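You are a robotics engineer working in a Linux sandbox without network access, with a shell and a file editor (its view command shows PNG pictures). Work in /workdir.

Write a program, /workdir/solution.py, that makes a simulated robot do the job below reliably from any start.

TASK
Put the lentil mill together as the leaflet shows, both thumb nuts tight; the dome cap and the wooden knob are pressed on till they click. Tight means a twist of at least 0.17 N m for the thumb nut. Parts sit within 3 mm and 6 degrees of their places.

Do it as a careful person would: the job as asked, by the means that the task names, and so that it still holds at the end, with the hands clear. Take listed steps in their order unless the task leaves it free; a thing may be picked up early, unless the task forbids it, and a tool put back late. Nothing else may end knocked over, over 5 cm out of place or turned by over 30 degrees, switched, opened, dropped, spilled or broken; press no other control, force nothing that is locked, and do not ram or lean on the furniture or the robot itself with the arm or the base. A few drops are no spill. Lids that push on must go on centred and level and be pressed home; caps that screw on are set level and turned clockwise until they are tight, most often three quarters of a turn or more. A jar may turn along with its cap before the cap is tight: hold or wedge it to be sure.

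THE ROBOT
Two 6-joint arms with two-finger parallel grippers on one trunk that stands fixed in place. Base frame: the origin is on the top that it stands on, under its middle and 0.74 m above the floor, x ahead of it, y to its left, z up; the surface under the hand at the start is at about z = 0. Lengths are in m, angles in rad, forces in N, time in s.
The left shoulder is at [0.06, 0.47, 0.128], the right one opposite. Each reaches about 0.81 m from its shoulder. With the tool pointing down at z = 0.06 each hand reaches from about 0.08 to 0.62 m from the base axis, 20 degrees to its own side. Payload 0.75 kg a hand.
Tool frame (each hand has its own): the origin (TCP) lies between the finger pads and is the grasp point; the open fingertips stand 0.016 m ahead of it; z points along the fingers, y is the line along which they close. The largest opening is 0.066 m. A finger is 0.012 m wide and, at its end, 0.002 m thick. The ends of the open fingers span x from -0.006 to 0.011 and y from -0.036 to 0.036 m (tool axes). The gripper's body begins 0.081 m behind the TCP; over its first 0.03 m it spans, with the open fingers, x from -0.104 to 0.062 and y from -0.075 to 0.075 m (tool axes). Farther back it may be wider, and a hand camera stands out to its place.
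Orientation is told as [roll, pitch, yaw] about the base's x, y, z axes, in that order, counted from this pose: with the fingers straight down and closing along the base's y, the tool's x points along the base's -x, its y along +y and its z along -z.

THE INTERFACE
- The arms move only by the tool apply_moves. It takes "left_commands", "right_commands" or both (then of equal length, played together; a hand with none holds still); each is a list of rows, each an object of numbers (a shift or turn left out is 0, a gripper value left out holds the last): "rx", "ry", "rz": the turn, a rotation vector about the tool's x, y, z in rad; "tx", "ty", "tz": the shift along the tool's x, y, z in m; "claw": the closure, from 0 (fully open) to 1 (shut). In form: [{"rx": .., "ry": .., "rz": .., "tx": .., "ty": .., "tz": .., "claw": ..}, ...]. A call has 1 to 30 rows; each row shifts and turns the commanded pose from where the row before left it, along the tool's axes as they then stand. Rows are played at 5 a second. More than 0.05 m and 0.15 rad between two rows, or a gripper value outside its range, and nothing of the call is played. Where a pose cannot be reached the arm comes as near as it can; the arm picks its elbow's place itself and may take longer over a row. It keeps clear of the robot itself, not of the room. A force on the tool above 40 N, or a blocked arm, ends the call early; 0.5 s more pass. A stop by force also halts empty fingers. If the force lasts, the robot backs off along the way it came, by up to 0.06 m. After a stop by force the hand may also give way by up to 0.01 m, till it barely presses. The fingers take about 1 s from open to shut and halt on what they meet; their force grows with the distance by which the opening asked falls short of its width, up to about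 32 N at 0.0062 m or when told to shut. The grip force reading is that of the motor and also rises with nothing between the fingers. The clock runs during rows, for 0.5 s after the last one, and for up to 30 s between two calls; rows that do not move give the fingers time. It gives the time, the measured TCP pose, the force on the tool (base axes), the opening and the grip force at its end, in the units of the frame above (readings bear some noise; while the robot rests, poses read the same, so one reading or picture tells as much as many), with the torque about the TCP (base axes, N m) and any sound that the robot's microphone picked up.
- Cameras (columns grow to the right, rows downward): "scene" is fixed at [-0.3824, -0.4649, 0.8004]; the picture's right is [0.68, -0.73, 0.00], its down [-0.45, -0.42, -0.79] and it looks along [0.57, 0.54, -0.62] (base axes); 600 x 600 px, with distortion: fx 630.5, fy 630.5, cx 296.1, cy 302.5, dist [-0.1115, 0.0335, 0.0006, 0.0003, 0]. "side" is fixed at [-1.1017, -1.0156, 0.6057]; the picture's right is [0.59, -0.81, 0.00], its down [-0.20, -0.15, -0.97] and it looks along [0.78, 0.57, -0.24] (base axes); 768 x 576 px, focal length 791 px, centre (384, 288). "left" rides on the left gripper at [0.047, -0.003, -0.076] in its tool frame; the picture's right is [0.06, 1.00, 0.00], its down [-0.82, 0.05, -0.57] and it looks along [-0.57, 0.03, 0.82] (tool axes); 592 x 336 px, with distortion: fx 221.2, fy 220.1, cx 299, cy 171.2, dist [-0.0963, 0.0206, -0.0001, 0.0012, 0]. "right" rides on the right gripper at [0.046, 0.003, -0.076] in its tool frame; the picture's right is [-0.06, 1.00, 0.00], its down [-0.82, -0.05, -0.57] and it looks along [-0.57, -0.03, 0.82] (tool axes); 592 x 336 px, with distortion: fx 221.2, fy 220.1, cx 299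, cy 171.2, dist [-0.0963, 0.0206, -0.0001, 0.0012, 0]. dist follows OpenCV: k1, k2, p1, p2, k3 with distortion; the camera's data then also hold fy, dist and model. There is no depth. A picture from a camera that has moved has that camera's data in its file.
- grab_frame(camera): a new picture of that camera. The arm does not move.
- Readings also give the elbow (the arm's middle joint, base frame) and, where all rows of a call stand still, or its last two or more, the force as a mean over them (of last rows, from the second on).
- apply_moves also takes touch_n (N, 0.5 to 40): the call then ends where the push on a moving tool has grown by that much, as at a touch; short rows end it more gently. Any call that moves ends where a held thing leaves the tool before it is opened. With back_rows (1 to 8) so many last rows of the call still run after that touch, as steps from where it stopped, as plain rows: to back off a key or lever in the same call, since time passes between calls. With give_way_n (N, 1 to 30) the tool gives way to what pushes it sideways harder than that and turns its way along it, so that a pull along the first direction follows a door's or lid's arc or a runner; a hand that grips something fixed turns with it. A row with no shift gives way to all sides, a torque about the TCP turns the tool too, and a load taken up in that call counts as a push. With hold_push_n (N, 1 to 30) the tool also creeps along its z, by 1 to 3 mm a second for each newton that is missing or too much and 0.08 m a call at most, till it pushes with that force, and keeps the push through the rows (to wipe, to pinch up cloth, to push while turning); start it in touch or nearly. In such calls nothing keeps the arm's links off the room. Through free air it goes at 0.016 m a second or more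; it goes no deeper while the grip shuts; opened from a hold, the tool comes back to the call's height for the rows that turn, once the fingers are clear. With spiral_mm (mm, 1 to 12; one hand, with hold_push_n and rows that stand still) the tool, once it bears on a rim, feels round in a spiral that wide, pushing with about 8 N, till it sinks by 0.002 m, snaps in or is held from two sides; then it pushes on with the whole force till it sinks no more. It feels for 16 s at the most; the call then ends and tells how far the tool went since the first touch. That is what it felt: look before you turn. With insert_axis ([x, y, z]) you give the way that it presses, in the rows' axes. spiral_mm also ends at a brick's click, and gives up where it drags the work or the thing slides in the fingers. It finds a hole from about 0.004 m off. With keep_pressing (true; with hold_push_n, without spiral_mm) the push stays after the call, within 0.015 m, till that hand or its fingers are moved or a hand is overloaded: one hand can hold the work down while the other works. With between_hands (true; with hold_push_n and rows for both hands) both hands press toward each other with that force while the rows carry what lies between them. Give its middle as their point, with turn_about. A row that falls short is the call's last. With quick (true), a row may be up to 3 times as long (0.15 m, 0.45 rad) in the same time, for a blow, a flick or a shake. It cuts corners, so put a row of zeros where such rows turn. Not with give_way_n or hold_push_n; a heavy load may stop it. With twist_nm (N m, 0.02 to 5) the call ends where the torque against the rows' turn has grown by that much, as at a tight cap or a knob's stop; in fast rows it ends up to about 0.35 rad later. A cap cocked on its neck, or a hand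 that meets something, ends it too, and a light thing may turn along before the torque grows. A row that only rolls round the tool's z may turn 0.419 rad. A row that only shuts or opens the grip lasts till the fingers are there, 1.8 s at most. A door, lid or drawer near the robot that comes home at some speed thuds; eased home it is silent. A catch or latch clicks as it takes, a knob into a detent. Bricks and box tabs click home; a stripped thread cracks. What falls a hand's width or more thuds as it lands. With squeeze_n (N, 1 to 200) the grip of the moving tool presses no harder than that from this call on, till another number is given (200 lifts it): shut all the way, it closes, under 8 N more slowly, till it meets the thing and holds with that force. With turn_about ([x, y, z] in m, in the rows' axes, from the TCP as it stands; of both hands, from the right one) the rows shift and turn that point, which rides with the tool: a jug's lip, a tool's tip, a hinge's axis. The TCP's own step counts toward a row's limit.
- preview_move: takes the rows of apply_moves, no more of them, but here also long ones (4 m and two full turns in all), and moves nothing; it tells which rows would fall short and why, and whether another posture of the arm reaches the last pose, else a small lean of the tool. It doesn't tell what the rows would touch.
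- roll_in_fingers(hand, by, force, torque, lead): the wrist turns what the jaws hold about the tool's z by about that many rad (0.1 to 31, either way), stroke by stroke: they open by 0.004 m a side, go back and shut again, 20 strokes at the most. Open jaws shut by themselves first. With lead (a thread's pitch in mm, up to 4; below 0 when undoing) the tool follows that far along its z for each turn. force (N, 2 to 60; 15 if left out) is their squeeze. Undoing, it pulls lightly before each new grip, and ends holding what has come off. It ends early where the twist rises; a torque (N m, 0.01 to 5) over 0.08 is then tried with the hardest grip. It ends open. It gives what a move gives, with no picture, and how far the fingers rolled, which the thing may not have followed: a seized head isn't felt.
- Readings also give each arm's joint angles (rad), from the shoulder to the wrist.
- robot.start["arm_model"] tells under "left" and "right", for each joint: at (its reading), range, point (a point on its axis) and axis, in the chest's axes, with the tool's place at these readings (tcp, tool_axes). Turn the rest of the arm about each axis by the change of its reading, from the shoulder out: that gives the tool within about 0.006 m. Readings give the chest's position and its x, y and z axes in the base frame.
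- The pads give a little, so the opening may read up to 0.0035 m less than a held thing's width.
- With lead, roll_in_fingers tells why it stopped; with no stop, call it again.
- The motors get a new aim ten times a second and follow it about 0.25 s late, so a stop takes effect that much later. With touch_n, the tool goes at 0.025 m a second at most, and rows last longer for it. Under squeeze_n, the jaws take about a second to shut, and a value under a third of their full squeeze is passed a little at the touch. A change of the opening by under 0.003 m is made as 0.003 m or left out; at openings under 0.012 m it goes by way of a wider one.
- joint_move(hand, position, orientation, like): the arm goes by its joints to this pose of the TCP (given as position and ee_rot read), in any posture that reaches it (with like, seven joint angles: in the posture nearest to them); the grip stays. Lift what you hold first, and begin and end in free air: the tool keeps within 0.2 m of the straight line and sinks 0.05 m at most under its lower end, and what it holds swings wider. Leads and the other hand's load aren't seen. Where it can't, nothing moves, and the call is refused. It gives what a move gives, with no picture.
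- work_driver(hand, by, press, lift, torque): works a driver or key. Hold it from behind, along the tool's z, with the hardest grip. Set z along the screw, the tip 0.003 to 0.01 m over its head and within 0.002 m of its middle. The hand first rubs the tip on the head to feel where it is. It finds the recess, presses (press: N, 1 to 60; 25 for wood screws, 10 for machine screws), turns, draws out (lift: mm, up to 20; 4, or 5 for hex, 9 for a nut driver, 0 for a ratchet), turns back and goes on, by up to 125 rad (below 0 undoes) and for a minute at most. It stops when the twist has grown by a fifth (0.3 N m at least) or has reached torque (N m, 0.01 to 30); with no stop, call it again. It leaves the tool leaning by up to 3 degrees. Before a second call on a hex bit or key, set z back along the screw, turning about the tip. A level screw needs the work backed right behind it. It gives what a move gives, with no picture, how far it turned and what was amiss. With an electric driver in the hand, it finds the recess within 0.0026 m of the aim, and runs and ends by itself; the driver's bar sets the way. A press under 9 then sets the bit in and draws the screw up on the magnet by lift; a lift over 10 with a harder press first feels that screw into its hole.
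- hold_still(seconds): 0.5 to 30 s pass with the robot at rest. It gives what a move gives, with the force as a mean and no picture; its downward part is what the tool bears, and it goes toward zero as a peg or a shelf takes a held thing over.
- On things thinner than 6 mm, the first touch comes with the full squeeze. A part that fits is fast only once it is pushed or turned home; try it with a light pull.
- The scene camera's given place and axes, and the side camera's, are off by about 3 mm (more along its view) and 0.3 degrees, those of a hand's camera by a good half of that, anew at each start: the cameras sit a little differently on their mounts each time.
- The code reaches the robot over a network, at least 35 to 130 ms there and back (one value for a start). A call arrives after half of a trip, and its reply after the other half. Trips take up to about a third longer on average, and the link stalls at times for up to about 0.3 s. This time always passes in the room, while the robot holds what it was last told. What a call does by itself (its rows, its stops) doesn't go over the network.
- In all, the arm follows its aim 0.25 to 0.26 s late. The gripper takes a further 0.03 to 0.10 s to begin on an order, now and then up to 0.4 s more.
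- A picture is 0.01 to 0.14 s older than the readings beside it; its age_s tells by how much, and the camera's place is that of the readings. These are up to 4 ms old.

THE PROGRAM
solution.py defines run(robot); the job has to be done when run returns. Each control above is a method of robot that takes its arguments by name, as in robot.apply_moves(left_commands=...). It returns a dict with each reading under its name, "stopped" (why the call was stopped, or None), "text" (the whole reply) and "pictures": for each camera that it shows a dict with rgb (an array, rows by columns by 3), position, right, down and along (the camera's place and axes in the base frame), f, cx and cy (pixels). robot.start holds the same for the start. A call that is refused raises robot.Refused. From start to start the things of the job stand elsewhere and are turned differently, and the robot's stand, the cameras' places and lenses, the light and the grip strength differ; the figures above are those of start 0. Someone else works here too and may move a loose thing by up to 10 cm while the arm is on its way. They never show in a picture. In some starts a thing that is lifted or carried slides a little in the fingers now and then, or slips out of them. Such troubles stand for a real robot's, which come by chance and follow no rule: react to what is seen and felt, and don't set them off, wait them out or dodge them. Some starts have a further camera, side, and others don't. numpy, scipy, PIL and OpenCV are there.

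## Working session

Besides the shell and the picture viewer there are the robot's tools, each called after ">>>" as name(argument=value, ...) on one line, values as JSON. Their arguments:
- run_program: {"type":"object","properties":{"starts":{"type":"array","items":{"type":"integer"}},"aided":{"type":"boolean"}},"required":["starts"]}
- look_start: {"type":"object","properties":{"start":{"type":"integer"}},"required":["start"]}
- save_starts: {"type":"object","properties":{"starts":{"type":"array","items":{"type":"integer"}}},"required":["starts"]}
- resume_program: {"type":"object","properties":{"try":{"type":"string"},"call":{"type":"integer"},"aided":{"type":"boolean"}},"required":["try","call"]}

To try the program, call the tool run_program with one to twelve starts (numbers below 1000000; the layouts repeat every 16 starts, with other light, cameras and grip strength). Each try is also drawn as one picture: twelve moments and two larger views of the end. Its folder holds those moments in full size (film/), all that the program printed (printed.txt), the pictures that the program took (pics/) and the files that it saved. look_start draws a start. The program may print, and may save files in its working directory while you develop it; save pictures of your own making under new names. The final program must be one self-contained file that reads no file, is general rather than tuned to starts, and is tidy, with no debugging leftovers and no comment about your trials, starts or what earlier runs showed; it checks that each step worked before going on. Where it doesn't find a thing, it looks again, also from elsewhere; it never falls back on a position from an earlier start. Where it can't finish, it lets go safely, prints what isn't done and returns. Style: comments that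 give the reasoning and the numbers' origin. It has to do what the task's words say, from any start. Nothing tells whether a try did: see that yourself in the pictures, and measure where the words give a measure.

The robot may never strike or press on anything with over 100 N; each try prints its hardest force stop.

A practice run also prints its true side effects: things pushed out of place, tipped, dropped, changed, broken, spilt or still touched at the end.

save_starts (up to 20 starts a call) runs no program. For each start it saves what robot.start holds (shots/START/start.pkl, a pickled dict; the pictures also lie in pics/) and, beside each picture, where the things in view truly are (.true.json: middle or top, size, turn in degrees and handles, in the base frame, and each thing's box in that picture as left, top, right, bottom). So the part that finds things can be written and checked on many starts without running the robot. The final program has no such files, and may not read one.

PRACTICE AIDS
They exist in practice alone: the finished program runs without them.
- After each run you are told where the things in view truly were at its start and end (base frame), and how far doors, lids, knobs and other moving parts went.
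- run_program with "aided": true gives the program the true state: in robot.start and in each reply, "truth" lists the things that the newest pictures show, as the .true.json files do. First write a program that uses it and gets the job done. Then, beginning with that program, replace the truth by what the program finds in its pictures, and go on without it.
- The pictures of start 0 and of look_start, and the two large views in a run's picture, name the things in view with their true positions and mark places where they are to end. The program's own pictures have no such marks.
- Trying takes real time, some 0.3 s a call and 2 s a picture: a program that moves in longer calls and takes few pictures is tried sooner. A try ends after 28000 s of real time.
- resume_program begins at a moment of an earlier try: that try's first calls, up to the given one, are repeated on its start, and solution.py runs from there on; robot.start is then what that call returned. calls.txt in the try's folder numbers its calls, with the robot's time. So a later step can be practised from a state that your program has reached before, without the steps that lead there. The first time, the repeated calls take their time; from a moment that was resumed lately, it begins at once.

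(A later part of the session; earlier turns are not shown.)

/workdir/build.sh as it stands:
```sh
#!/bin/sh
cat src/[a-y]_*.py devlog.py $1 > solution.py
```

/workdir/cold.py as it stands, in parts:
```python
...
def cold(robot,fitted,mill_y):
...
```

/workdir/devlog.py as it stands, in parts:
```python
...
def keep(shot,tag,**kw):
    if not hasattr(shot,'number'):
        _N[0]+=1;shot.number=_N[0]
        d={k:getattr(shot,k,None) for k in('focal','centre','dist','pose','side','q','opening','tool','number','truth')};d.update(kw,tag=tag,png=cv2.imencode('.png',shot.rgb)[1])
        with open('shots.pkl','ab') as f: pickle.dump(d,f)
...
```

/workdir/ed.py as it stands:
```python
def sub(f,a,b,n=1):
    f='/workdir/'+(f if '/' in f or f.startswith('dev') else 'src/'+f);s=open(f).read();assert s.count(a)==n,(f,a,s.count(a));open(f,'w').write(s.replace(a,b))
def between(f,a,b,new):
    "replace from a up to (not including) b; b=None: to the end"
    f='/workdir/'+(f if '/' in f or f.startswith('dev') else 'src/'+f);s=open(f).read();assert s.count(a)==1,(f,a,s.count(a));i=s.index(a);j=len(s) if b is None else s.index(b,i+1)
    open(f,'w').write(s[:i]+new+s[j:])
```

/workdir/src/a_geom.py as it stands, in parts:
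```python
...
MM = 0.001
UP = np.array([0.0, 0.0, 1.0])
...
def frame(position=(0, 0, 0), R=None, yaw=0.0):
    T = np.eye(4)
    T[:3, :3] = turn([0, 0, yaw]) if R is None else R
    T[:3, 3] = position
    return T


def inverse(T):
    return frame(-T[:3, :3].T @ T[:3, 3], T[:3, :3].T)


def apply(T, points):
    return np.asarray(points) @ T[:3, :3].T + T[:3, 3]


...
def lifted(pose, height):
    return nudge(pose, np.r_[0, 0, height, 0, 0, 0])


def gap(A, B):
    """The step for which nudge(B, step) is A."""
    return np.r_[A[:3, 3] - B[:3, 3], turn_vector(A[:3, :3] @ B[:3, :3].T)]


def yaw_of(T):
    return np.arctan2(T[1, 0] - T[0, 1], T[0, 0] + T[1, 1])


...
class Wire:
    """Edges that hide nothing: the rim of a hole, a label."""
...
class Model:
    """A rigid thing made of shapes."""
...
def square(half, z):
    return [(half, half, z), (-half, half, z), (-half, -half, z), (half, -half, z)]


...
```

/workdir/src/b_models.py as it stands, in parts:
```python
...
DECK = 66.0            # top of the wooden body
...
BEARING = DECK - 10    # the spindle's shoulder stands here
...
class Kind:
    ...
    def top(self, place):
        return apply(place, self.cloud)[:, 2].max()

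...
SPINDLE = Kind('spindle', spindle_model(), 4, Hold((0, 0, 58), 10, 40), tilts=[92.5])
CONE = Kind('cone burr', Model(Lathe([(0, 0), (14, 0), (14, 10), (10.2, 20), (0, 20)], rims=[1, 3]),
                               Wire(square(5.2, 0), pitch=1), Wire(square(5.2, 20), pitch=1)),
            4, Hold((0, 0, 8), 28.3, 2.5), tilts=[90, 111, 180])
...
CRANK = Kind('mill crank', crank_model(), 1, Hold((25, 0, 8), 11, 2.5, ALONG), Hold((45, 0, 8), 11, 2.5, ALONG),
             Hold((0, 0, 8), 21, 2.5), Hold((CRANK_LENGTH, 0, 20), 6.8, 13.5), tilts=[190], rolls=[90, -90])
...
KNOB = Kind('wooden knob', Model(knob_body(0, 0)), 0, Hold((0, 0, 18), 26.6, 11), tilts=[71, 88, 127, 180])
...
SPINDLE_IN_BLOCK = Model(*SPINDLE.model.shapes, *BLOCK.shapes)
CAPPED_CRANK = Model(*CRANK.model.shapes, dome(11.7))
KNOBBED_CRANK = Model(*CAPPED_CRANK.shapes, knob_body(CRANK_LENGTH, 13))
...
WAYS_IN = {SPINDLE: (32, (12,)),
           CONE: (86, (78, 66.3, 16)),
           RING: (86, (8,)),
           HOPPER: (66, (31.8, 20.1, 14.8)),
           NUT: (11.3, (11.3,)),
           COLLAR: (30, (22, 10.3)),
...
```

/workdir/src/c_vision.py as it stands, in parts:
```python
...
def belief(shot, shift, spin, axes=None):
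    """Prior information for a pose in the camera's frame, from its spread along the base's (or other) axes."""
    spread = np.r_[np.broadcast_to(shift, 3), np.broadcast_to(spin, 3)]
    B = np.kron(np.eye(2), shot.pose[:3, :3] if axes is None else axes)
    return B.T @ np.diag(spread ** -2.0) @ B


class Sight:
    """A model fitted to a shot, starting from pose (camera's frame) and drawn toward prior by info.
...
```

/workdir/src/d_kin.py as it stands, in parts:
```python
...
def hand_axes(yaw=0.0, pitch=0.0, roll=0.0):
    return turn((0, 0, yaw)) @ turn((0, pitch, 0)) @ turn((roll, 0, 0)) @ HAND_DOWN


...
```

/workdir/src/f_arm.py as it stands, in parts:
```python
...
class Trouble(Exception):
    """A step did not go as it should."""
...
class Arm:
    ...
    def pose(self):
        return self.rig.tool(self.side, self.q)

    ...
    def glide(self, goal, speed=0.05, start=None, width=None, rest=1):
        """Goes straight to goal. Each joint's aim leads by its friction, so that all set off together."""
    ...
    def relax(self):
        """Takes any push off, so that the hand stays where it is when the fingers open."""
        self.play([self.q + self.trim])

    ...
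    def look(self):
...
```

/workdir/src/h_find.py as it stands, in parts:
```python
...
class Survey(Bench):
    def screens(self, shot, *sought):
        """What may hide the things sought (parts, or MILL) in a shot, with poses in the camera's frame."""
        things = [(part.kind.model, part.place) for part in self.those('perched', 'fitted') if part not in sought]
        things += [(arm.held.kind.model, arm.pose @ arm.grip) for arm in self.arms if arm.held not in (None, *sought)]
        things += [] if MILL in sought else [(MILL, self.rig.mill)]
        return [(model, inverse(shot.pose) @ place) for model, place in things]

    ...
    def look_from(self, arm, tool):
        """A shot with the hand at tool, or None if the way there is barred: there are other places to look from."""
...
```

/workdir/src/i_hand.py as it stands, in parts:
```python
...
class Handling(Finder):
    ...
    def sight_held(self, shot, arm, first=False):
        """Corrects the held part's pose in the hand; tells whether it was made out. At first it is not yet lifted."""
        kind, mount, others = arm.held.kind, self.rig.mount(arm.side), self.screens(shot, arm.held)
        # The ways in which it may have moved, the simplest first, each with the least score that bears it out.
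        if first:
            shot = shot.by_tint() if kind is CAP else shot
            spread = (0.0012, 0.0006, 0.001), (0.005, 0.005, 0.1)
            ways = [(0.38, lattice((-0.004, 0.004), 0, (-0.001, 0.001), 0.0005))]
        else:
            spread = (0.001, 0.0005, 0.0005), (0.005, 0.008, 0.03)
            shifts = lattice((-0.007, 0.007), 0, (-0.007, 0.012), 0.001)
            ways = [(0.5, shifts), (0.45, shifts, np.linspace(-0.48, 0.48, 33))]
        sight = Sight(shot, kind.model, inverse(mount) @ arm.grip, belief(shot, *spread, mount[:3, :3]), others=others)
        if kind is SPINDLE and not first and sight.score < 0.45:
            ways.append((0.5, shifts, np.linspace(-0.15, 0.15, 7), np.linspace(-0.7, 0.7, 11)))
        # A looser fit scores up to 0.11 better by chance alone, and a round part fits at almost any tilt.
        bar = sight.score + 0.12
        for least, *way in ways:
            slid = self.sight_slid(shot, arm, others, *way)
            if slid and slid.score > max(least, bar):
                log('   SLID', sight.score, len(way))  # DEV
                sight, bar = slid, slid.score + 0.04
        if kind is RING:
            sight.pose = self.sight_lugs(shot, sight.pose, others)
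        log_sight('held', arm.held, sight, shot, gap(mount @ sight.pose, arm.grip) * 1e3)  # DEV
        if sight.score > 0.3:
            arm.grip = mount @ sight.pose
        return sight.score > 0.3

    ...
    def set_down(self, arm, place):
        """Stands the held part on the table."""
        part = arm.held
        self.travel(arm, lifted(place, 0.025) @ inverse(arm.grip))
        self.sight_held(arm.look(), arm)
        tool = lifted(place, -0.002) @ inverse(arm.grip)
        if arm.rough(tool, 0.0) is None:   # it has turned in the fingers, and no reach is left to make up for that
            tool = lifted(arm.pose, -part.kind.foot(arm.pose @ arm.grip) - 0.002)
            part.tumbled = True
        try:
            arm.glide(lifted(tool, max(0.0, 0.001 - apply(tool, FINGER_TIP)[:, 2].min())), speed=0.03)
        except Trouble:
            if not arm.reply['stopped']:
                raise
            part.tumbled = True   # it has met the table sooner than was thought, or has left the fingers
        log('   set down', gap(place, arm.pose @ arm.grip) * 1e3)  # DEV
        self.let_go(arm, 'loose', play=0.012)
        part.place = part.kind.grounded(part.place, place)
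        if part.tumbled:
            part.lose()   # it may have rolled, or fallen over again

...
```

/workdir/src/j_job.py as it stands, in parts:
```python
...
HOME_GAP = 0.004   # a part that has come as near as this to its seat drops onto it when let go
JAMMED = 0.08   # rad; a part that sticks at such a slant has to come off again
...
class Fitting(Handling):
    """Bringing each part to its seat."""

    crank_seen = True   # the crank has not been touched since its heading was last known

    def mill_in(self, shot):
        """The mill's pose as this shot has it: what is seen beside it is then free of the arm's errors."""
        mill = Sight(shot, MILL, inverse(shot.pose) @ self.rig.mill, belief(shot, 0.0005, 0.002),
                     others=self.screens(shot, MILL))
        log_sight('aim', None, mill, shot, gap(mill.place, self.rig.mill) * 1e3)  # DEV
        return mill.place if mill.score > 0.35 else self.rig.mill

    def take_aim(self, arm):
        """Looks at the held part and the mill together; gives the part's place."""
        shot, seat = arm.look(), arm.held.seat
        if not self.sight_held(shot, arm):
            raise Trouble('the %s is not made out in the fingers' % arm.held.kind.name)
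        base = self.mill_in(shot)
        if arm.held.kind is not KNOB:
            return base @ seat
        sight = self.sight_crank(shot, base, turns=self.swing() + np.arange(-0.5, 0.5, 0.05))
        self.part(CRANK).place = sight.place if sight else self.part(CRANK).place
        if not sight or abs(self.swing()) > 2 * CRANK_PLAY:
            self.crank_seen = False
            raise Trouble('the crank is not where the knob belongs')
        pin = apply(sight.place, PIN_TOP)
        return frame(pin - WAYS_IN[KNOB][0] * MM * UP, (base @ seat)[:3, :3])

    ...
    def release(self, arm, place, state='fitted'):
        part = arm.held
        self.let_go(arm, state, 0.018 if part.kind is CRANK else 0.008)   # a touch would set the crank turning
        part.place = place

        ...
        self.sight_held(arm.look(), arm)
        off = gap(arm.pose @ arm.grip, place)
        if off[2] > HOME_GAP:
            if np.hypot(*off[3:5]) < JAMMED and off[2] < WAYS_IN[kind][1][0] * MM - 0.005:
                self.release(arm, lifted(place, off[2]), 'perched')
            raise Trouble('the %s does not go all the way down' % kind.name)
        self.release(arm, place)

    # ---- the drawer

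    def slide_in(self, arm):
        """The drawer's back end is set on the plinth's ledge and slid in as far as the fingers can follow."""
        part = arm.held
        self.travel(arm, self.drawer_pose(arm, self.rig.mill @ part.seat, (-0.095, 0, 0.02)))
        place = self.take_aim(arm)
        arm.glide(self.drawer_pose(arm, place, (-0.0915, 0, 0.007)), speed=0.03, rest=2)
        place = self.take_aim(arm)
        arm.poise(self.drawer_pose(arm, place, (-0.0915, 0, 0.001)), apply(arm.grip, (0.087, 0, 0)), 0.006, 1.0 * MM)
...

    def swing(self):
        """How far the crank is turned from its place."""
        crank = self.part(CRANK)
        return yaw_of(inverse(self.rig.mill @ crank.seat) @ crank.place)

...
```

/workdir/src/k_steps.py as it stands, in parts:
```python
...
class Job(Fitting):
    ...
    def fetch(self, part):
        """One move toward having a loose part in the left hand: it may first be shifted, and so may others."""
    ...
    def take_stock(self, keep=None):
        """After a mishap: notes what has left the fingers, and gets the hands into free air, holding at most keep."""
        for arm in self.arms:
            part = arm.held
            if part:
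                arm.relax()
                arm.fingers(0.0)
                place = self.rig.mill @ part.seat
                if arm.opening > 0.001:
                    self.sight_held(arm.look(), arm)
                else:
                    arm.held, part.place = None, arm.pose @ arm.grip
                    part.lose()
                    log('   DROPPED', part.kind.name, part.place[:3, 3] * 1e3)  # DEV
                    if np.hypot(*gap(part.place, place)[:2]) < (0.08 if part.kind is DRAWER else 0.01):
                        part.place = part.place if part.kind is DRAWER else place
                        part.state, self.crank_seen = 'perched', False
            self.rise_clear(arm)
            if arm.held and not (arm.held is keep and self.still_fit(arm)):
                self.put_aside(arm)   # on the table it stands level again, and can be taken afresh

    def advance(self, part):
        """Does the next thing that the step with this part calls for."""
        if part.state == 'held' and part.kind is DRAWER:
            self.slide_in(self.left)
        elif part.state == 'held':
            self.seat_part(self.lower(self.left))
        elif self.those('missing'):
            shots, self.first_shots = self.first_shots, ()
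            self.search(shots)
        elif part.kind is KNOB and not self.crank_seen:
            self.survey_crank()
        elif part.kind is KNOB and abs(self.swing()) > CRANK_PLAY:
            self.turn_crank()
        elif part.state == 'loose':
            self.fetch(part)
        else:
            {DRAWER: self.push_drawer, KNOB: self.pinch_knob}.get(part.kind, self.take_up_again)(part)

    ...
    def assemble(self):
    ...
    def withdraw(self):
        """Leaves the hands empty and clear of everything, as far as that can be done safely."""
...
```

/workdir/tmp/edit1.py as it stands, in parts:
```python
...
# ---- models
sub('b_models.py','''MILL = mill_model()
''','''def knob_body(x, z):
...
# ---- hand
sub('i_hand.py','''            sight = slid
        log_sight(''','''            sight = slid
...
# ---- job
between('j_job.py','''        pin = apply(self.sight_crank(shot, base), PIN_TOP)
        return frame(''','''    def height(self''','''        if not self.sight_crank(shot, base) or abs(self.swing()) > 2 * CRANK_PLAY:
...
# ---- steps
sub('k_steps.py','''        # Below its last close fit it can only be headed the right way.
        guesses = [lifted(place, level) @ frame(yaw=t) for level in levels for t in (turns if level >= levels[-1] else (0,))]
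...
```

View /workdir/tmp/a.png

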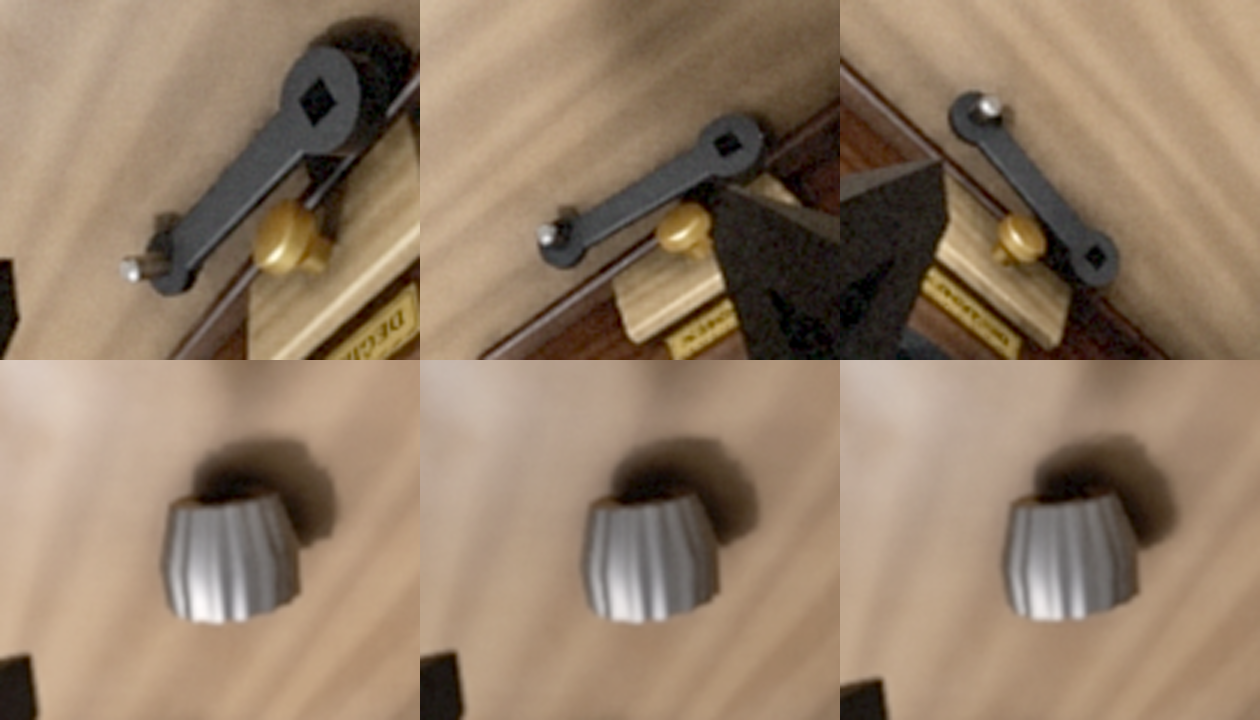

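```bash
cd /workdir && export PYTHONPATH=/workdir:$PYTHONPATH OPENBLAS_NUM_THREADS=1 && cat > tmp/e.py <<'EOF'
from ed import *
sub('b_models.py', """CAPPED_CRANK = Model(""", """# What tells the heading of the spindle in the mill: its upper square, and the square hole in the cone's top.
SPINDLE_TOP = Model(*SPINDLE.model.shapes[2:], Wire(square(5.2, DECK - BEARING + 20), pitch=0.7))
CAPPED_CRANK = Model(""")
sub('i_hand.py', """            ways = [(0.5, shifts), (0.45, shifts, np.linspace(-0.48, 0.48, 33))]
""", """            faint = 0.1 * (kind is CRANK)   # black between black fingers, it scores that much less than the others
            ways = [(0.5 - faint, shifts), (0.45 - faint, shifts, np.linspace(-0.48, 0.48, 33))]
""")
sub('j_job.py', """    crank_seen = True   # the crank has not been touched since its heading was last known
""", """    crank_seen = True     # the crank has not been touched since its heading was last known
    spindle_turn = None   # how far the spindle is turned from square with the mill, where that is known
""")
sub('j_job.py', """        if arm.held.kind is not KNOB:
            return base @ seat
""", """        if arm.held.kind is not KNOB:
            return base @ seat @ frame(yaw=self.spindle_turn if arm.held.kind is CRANK else 0.0)
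""")
between('j_job.py', """        self.sight_held(arm.look(), arm)
        off = gap(arm.pose @ arm.grip, place)
        if off[2] > HOME_GAP:""", """
    # ---- the drawer""", """        seen = self.sight_held(arm.look(), arm)
        off = gap(arm.pose @ arm.grip, place)
        if off[2] > HOME_GAP or not seen:
            # The spindle and the crank would topple unless they are surely well in.
            threaded = off[2] < WAYS_IN[kind][1][0] * MM - 0.005 and (seen or kind not in (SPINDLE, CRANK))
            if threaded and np.hypot(*off[3:5]) < JAMMED:
                self.release(arm, lifted(place, off[2]), 'perched')
            raise Trouble('the %s is not seen to be all the way down' % kind.name)
        self.release(arm, self.wind_back(arm, place) if kind is CRANK else place)
""")
sub('j_job.py', """    def swing(self):
""", """    def survey_spindle(self):
        \"\"\"The crank's square has 4 degrees of play, and the parts rubbed down the spindle may have turned it.\"\"\"
        spindle, cone = self.part(SPINDLE), self.part(CONE)
        place, turns = self.rig.mill @ spindle.seat, np.radians(np.arange(-45, 45, 3))
        evidence = np.zeros(len(turns))
        for yaw in (-0.8, -1.5):   # the hopper's spokes hide the cone from straight ahead
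            shot = self.look_from(self.left, frame(apply(place, 0.106 * UP), hand_axes(yaw)))
            if shot is not None:
                info, others = belief(shot, 0.0008, (0.01, 0.01, 0.02)), self.screens(shot, spindle, cone)
                evidence += [Sight(shot, SPINDLE_TOP, inverse(shot.pose) @ place @ frame(yaw=t), info, others=others,
                                   reaches=(3, 2, 2)).evidence() for t in turns]
            if shot is not None: keep(shot, 'spin')  # DEV
        # The sights are good to 4 degrees: short of that it most likely stands as it was put in.
        turned = turns[(evidence - 0.001 * abs(turns)).argmax()]
        self.spindle_turn = turned * (abs(turned) > 0.07)
        log('   spindle turn', np.degrees(turned), evidence.max(), np.median(evidence), evidence[15], shot and [t['yaw'] for t in shot.truth or [] if t['name'] == 'spindle'])  # DEV

    def wind_back(self, arm, place):
        \"\"\"Turns the held crank, which is on the spindle at place, to where it belongs; gives that pose.\"\"\"
        turned = yaw_of(inverse(self.rig.mill @ arm.held.seat) @ place)
        if abs(turned) < 0.03:
            return place
        stops = [place @ frame(yaw=-t) @ inverse(place) @ arm.pose for t in np.linspace(0, turned, 4)]
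        for start, stop in zip(stops, stops[1:]):
            arm.glide(stop, speed=0.02, start=start, rest=0)
        return place @ frame(yaw=-turned)

    def swing(self):
""")
sub('k_steps.py', """        elif part.state == 'loose':
            self.fetch(part)
""", """        elif part.kind is CRANK and part.state == 'loose' and self.spindle_turn is None:
            self.survey_spindle()
        elif part.state == 'loose':
            self.fetch(part)
""")
sub('k_steps.py', """        for arm in self.arms:
            part = arm.held
            if part:
                arm.relax()""", """        self.spindle_turn = None
        for arm in self.arms:
            part = arm.held
            if part:
                arm.relax()""")
EOF
python3 tmp/e.py && sed -n '/^def grip_pose/,/^class Part/p' src/g_plan.py | grep -v '^$' && sed -n '1,148p' src/i_hand.py | grep -v "# DEV" | grep -v '^$'
```

```text
def grip_pose(hold, spin, pitch, floors=()):
    """The tool in the part's frame, with the point of hold 7 mm up from the fingertips.
    These stay above each of floors, given as a normal and a height along it, or else above that of hold.
    """
    R = hand_axes(spin, pitch)
    tool = frame(hold.point - R @ (hold.ahead, 0, 9 * MM), R)
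    tips = np.vstack([FINGER_TIP + (0, side * (hold.jaws / 2 + 2.5 * MM), 0) for side in (-1, 1)])
    for normal, height in floors or [(UP, hold.floor)]:
        way = normal - R[:, 1] * (normal @ R[:, 1])   # the part stays midway between the fingers
        tool[:3, 3] += way * max(0.0, height - (apply(tool, tips) @ normal).min()) / (way @ normal)
    return tool
Grip = namedtuple('Grip', 'strain hold tool')
LEAN_COST = 3.0   # strain per rad of the hand's lean
def grips_for(kind, holds, before=UP, after=UP):
    """The grips, easiest first, for a part whose direction before points up as it is taken, and after as it is left.
    To tip it, the hand leans half that turn one way at first, and as far the other way in the end.
    """
    grips = []
    for hold in dict.fromkeys([*holds, *[hold.snug for hold in holds]]):
        floors = [(UP, hold.floor) if up[2] > 0.95 else (up, (kind.cloud @ up).min() + 2 * MM)
                  for up in (before, after)]
        for spin in hold.spins:
            ups = np.array([before, after]) @ turn((0, 0, spin))
            askew = np.abs(ups[:, 1]).max()   # of the closing axis; it is best level
            for lean in hold.leans if askew < (0.55 if kind is CRANK else 0.2) else ():
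                tool = grip_pose(hold, spin, np.arctan2(*ups.sum(0)[::2]) + lean, floors)
                strain = LEAN_COST * (abs(lean) + askew) + hold.across * abs(np.sin(spin))
                grips.append(Grip(strain + (hold.snug is not holds[0].snug) + (hold not in holds), hold, tool))
    return sorted(grips, key=lambda grip: grip.strain)
def endwise_grips(kind, up):
    """Grips across the two ends of a part on its side: one that has rolled against something may offer no others."""
    along = unit(UP - up * up[2])
    level = frame(R=np.array([np.cross(along, up), along, up]).T)
    cloud = kind.cloud @ level[:3, :3] / MM
    strip = cloud[np.abs(cloud[:, 0] - cloud[:, 0].min() - np.ptp(cloud[:, 0]) / 2) < 8]   # what comes between the pads
    size = np.ptp(strip, axis=0)
    if abs(up[2]) > 0.9 or size[1] > 40:
        return []
    holds = Hold(strip.max(0) - (size[0] / 2, size[1] / 2, 8), size[1], cloud[:, 2].min() + 2, ALONG),
    grips = [Grip(grip.strain + 1.5, grip.hold, level @ grip.tool) for grip in grips_for(kind, holds)]
    holds[0].point = holds[0].snug.point = apply(level, holds[0].point)
    return grips
# The robot's camera post stands on the base's origin and leans back.
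POST = np.array([(r * np.cos(a) - 0.2 * z, r * np.sin(a), z) for a in np.arange(0, 6.2, np.pi / 8)
                 for r, z in [(0.055, 0.02), (0.055, 0.04)] + [(0.03, z) for z in np.arange(0.06, 0.5, 0.02)]])
LEAFLET_CLOUD = np.array([np.array(LEAFLET_SIZE) * (s, y, s) for s in np.linspace(0, 1, 28)
                          for y in np.linspace(-1, 1, 35)]) * MM
MILL_CLOUD = np.vstack([MILL.cloud(), lattice((FRONT * MM, -FRONT * MM), (-0.085, 0.085), DECK * MM)])
BLOCK_CLOUD = BLOCK.cloud()
# Another job's tools and boxes lie at the right, from 0.37 m beside the mill on; none is over 0.06 m high.
NEIGHBOURS = lattice((-0.2, 0.2), (-0.45, -0.37), 0.06, 0.015)
WALL_Y = 0.50   # the room's wall, from the mill, less a margin
class Part:
# ----------------------------------------------------------------------------
# Taking a part, and putting it down
# ----------------------------------------------------------------------------
# A way to carry a part: the hand takes it by hold with the tool at grip (part's frame) and brings it to place.
Plan = namedtuple('Plan', 'strain arm hold grip place')
NO_PLAN = Plan(np.inf, None, None, None, None)
def easiest(*plans):
    return min(plans, key=lambda plan: plan.strain)
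def headroom(kind, place, grip):
    """How far above its grip the hand waits: the fingertips 15 mm over the part."""
    return kind.top(place) - apply(place @ grip, FINGER_TIP)[:, 2].min() + 0.015
def headings(kind, up, count=12):
    """Poses all round in which a part rests at the origin with its direction up pointing up."""
    axis = np.cross(up, UP)
    R = turn(unit(axis + (0, 1e-9, 0)) * np.arctan2(np.linalg.norm(axis), up[2]))
    return [frame(yaw=yaw) @ kind.resting(R) for yaw in 2 * half_turn(count)]
def next_ups(kind, up):
    """The directions to turn up next, for a fallen part that has up pointing up.
    The hand can tip it by little more than a quarter turn; let go there, it falls onto its nearest rest.
    """
    if up[2] > -0.15:
        return [UP]
    if kind is CRANK:
        # On its back, the fingers can't get at its pin; set down askew, it rolls onto its side.
        return [unit((up[0], side, -0.87)) for side in (-0.5, 0.5)]
    # The ring's lugs must come to lie neither between the fingers nor underneath.
    around = np.pi / 4 + 2 * half_turn(4) if kind is RING else 2 * half_turn(12)
    bearings = around if up[2] < -0.99 else [np.arctan2(up[1], up[0])]
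    return [np.array([-up[2] * np.cos(t), -up[2] * np.sin(t), np.hypot(*up[:2])]) for t in bearings]
class Planner:
    """Weighs the ways to take one part, with everything else where it is now, and remembers what it has weighed."""
    def __init__(self, bench, part, more=()):
        self.bench, self.part, self.kind = bench, part, part.kind
        self.clutter, self.known = bench.clutter(part, more), {}
    def recall(self, weigh, arm, place, grip):
        key = weigh, arm, grip.hold, np.round(place @ grip.tool + 1e-7, 4).tobytes()
            self.known[key] = weigh(arm, place, grip)
    def on_table(self, arm, place, grip):
        # Across the drawer the jaws have only 5 mm to spare, which can't be helped.
        points = np.vstack([self.clutter, apply(place, self.kind.cloud)]) if grip.hold.width < 0.05 else self.clutter
        return self.bench.strain(arm, place @ grip.tool, grip.hold.jaws, points, headroom(self.kind, place, grip.tool))
    def on_mill(self, arm, place, grip):
        if self.kind is DRAWER:
            return max(self.bench.strain(arm, place @ frame((x, 0, 0)) @ grip.tool, FULL_OPENING, self.clutter, 0.04)
                       for x in (-0.095, -0.041))
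        return self.bench.strain(arm, place @ grip.tool, grip.hold.width + 0.008, self.clutter,
                                 WAYS_IN[self.kind][0] * MM + 0.015)
    def carry(self, arm, start, grips, ends, weigh_end, onward=None, best=NO_PLAN):
        """The easiest plan from start to one of ends, or best; onward gives the strain of what follows an end."""
        for grip in grips:
            if best.strain < grip.strain + 0.2:
                break
            first = grip.strain + self.recall(self.on_table, arm, start, grip)
            for end in ends if first < best.strain else ():
                strain = first + self.recall(weigh_end, arm, end, grip)
                if strain < best.strain:
                    best = easiest(best, Plan(strain + (onward(end) if onward else 0), arm, grip.hold, grip.tool, end))
        return best
    def to_seat(self, start):
        """The left hand fits every part: the mill stands within its easy reach, but not within the right one's."""
        if not stands(start):
            return NO_PLAN
        seat = self.bench.rig.mill @ self.part.seat
        ends = [seat @ frame(yaw=t) for t in self.kind.turns()]
        if 'grips' not in self.known:
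            self.known['grips'] = grips_for(self.kind, self.kind.holds[:1])
        return self.carry(self.bench.left, start, self.known['grips'], ends, self.on_mill)
    def to_table(self, start, ups, spots, onward=None):
        """The easiest plan to bring the part to one of spots, the first ones rather, with one of ups pointing up."""
        ways = [(grips_for(self.kind, self.kind.holds, start[2, :3], up), headings(self.kind, up)) for up in ups]
        if np.allclose(ups[0], start[2, :3]):
            ways.append((endwise_grips(self.kind, ups[0]), ways[0][1]))
        best = NO_PLAN
        for number, spot in enumerate(spots):
            if best.strain < 1 + 0.3 * number:
                break
            for grips, poses in ways:
                places = [frame(spot) @ pose for pose in poses]
                for arm in self.bench.arms:
                    best = self.carry(arm, start, grips, places, self.on_table, onward, best)
        return best
    def onward(self, place):
        """The strain of the move that would follow from place."""
        alike = place[:3, 3] if stands(place) and not self.kind.fold else place
        key = np.round(alike, 3).tobytes()
            self.known[key] = (self.to_seat(place) if stands(place) else self.to_table(
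                place, next_ups(self.kind, place[2, :3]), [place[:3, 3] * (1, 1, 0)])).strain
    def shift(self, shunned=None):
        """The easiest plan to set the part where it can be taken on from; a fallen one is tipped, if possible."""
        start, spots = self.part.place, self.bench.spots(self.part)
        if shunned:
            spots = [spot for spot in spots if np.linalg.norm(spot - shunned.place[:3, 3]) > 0.1]
        nearest = sorted(spots, key=lambda spot: np.linalg.norm(spot - start[:3, 3]))[:1]
        plan = NO_PLAN
        if not stands(start):
            plan = self.to_table(start, next_ups(self.kind, start[2, :3]), spots[:8] + nearest)
        return plan if plan.strain < 4 else easiest(plan, self.to_table(start, [start[2, :3]], spots, self.onward))
class Handling(Finder):
    """Picking up and setting down, each checked by eye and by the fingers' opening."""
    def lane(self):
        """The table that the drawer and the fingers on its sides pass over."""
        return apply(self.rig.mill, lattice((-0.175, -0.062), (-0.042, 0.042), 0.0, 0.006))
    def spots(self, part):
        """Free places on the table, those nearest to the middle between the arms first."""
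        keep_lane = part.kind is not DRAWER and self.part(DRAWER).state != 'fitted'
        clutter = self.clutter(part, [self.lane()] if keep_lane else [])
        tree = cKDTree(clutter[clutter[:, 2] < 0.13, :2])
        places = lattice((0.14, 0.46), (-0.12, 0.42), 0.0, 0.02)
        radius = np.hypot(*apply(part.kind.resting(part.place[:3, :3]), part.kind.cloud).T[:2]).max()
        spare = tree.query(places[:, :2])[0] - radius
        cost = np.linalg.norm(places - (0.22, 0.04, 0), axis=1) - 2 * np.minimum(spare, 0.05)
        spots = []
        for index in np.argsort(cost):
            if spare[index] > 0.012 and all(np.linalg.norm(places[index] - spot) > 0.035 for spot in spots):
                spots.append(places[index])
        return spots[:25]
```

```bash
cd /workdir && export PYTHONPATH=/workdir:$PYTHONPATH OPENBLAS_NUM_THREADS=1 && cat > tail3.py <<'EOF'
def run(robot):
    job=cold(robot,8,0.07)
    try: job.assemble()
    except Trouble as t: print('giving up',t)
    job.withdraw()
    print([p.state for p in job.parts][-3:])
EOF
python3 cold.py 123 tail3.py
```

```text
(no output)
```

>>> resume_program(try="033_start123", call=493, aided=true)

```text
start 123: the program ran to its end; ended at 1416 s after 281 calls; force stops 0; side effects: none; picture: runs/036_start123/film.png
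truly, at the start (base frame, m): flour drawer middle [0.411, 0.22, 0.019], turned -30.0 degrees; spindle middle [0.349, -0.132, 0.059], turned -79.0 degrees; cone burr middle [0.199, -0.013, 0.01], turned -105.0 degrees; ring burr middle [0.167, -0.123, 0.01], turned 51.0 degrees; hopper middle [0.401, 0.391, 0.018], turned 121.0 degrees; spacer collar middle [0.251, 0.03, 0.005], turned 78.0 degrees; mill crank middle [0.276, -0.261, 0.013], turned 7.0 degrees; thumb nut middle [0.269, -0.086, 0.008], turned -122.0 degrees; thumb nut middle [0.227, 0.151, 0.008], turned 166.0 degrees; dome cap middle [0.396, -0.242, 0.007], turned 4.0 degrees; wooden knob middle [0.419, -0.172, 0.015], turned 151.0 degrees; spindle block middle [0.349, -0.132, 0.009], turned -79.0 degrees; mill leaflet middle [0.585, 0.06, 0.133], turned -92.0 degrees; red tape gun middle [0.364, -0.365, 0.029], turned 0.0 degrees
truly, at the end (base frame, m): flour drawer middle [0.326, 0.07, 0.027], turned -91.0 degrees; spindle middle [0.345, 0.069, 0.098], turned -88.0 degrees; cone burr middle [0.345, 0.07, 0.076], turned 2.0 degrees; ring burr middle [0.345, 0.07, 0.076], turned 90.0 degrees; hopper middle [0.345, 0.069, 0.104], turned 90.0 degrees; spacer collar middle [0.345, 0.069, 0.127], turned -109.0 degrees; mill crank middle [0.345, 0.037, 0.143], turned -90.0 degrees; thumb nut middle [0.345, 0.14, 0.098], turned 72.0 degrees; thumb nut middle [0.345, 0.0, 0.098], turned 27.0 degrees; dome cap middle [0.345, 0.068, 0.152], turned -162.0 degrees; wooden knob middle [0.345, 0.003, 0.155], turned -11.0 degrees; wheat box middle [0.382, -0.491, 0.02], turned -92.0 degrees; red tape gun middle [0.364, -0.365, 0.029], turned 0.0 degrees; mung bean box middle [0.308, -0.491, 0.02], turned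 -88.0 degrees; cress seed box middle [0.456, -0.491, 0.02], turned -94.0 degrees; red pepper tin middle [0.232, -0.491, 0.02], turned -90.0 degrees
Mishap with the wooden knob: the knob does not go onto its pin
['fitted', 'fitted', 'fitted']
```

```bash
cd /workdir && cp old/final_033.py solution.py; d=$(ls -d runs/*_start123 | tail -1); sed -n '/spindle turn/,/STEP dome/p' $d/dev.txt | grep -v "arrive\|CHECK\|settle" | cut -c1-150
```

```text
   spindle turn 27.0 60.921 16.75 5.916 [-63.0]
ROUND mill crank loose 3 1064.5
  shift mill crank right [64.  0. 20.] 0.007 0.025 1.42 [180.   71.2]
   #23 loose 0.77 285 [ 249.1 -262.     2.1] 7  T[276, -261, 13] 7 0
   opening 5.6 6.8 32.8
   #24 held 0.82 206 [ 250.3 -261.8    2.5] 6 [-0.2  0.3 -0.3  1.   0.3  9.9] T[277, -261, 13] 7 0
   #25 held 0.8 205 [181.8  68.4  27. ] -90 [-0.2  0.1 -0.  -0.  -1.9  2.8] T[179, 36, 40] -89 1
   set down [ 1.6 -0.2  0.9  1.1 -1.5 -2.9]
ROUND mill crank loose 4 1093.0
  plan mill crank 0.326 [array([ -5.7, -89.8]), array([ -5.7, -90.5])]
   #26 loose 0.48 252 [176.7  72.5  -0.5] -89  T[175, 40, 13] -89 0
   #27 loose 0.44 297 [176.7  73.    0.1] -90  T[175, 40, 13] -89 0
   opening 10.9 11.0 33.0
   #28 held 0.42 238 [181.7  72.9  -0.1] -90 [-1.   0.7  0.2  0.  -0.8 -2.8] T[180, 40, 13] -89 0
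ROUND mill crank held 5 1111.6
   #29 held 0.46 240 [346.9  72.8 171.1] -90 [ 0.  -0.1  0.  -0.7 -4.7 -3.1] T[346, 41, 184] -90 1
   #29 aim 0.37 77 [ 0.2 -0.1 -0.1  0.1  0.3  0.1] 
   #30 held 0.46 240 [346.8  72.8 152.4] -64 [-0.1  0.   0.3 -0.6 -1.9 -0.8] T[359, 44, 165] -63 1
   #30 aim 0.49 68 [ 0.6 -0.2  0.1  0.1  0.6  0.2] 
   over [ -0.8   0.9  21.3 -16.6 -11.    2.6]
   dipped [ 0.1 -0.3  9.1 -0.9  2.   3.3] [-5.2  4.9 -0.6] 
   sunk -3.0 [ 1.1 -1.7 -1.4 -7.9 -1.8  3. ] [ 4.  -5.8  7.9] 
   #31 held 0.46 219 [348.4  70.4 131.1] -63 [-0.1  0.   0.2 -0.8  2.3 -0.2] T[361, 42, 144] -63 1
STEP dome cap loose 1 1137.5
```

```bash
cd /workdir && ls && ls old && wc -l src/* && cmp solution.py old/final_033.py
```

```text
bias.py
big.py
build.sh
cold.py
d1.py
d2.py
d3.py
d4.py
dev.py
dev.txt
devlog.py
dm.py
dm2.py
dm3.py
dr.py
droop.py
dt.py
e0.py
e1.py
e2.py
e3.py
e4.py
e5.py
e6.py
e7.py
e8.py
e9.py
ed.py
embed.py
fake.py
final.py
fing1.py
fr1.py
fr2.py
k_fit.py
kin0.py
lib0.py
lib1.py
lib2.py
m_fit.py
m_fit2.py
m_try.py
mill_all.py
mill_xy.py
mv.py
noise.py
nuts.py
off.py
old
p1.py
p2.py
p3.py
p4.py
p5.py
p6.py
p7.py
p8.py
p9.py
pic.py
pics
pm.py
q1.py
q2.py
q3.py
q4.py
q5.py
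q6.py
q7.py
q8.py
r1.py
rep.py
rs.py
runs
rv.py
rw.py
shots
show.sh
sim.py
sim2.py
sim3.py
sl.py
sl2.py
sl3.py
solution.py
src
start0
t1.py
t10.py
t11.py
t12.py
t2.py
t3.py
t4.py
t5.py
t6.py
t7.py
t8.py
t9.py
tab.py
tail1.py
tail2.py
tail3.py
tail_drop.py
tmp
v1.py
v2.py
vw.py
final_033.py
src_020
src_022
src_023
src_027
src_028
src_029
src_030b
src_032
src_033
src_033pre
    14 src/0_head.txt
   267 src/a_geom.py
   232 src/b_models.py
   291 src/c_vision.py
    84 src/d_kin.py
    85 src/e_rig.py
   257 src/f_arm.py
   243 src/g_plan.py
   461 src/h_find.py
   318 src/i_hand.py
   471 src/j_job.py
   218 src/k_steps.py
  2941 total
```

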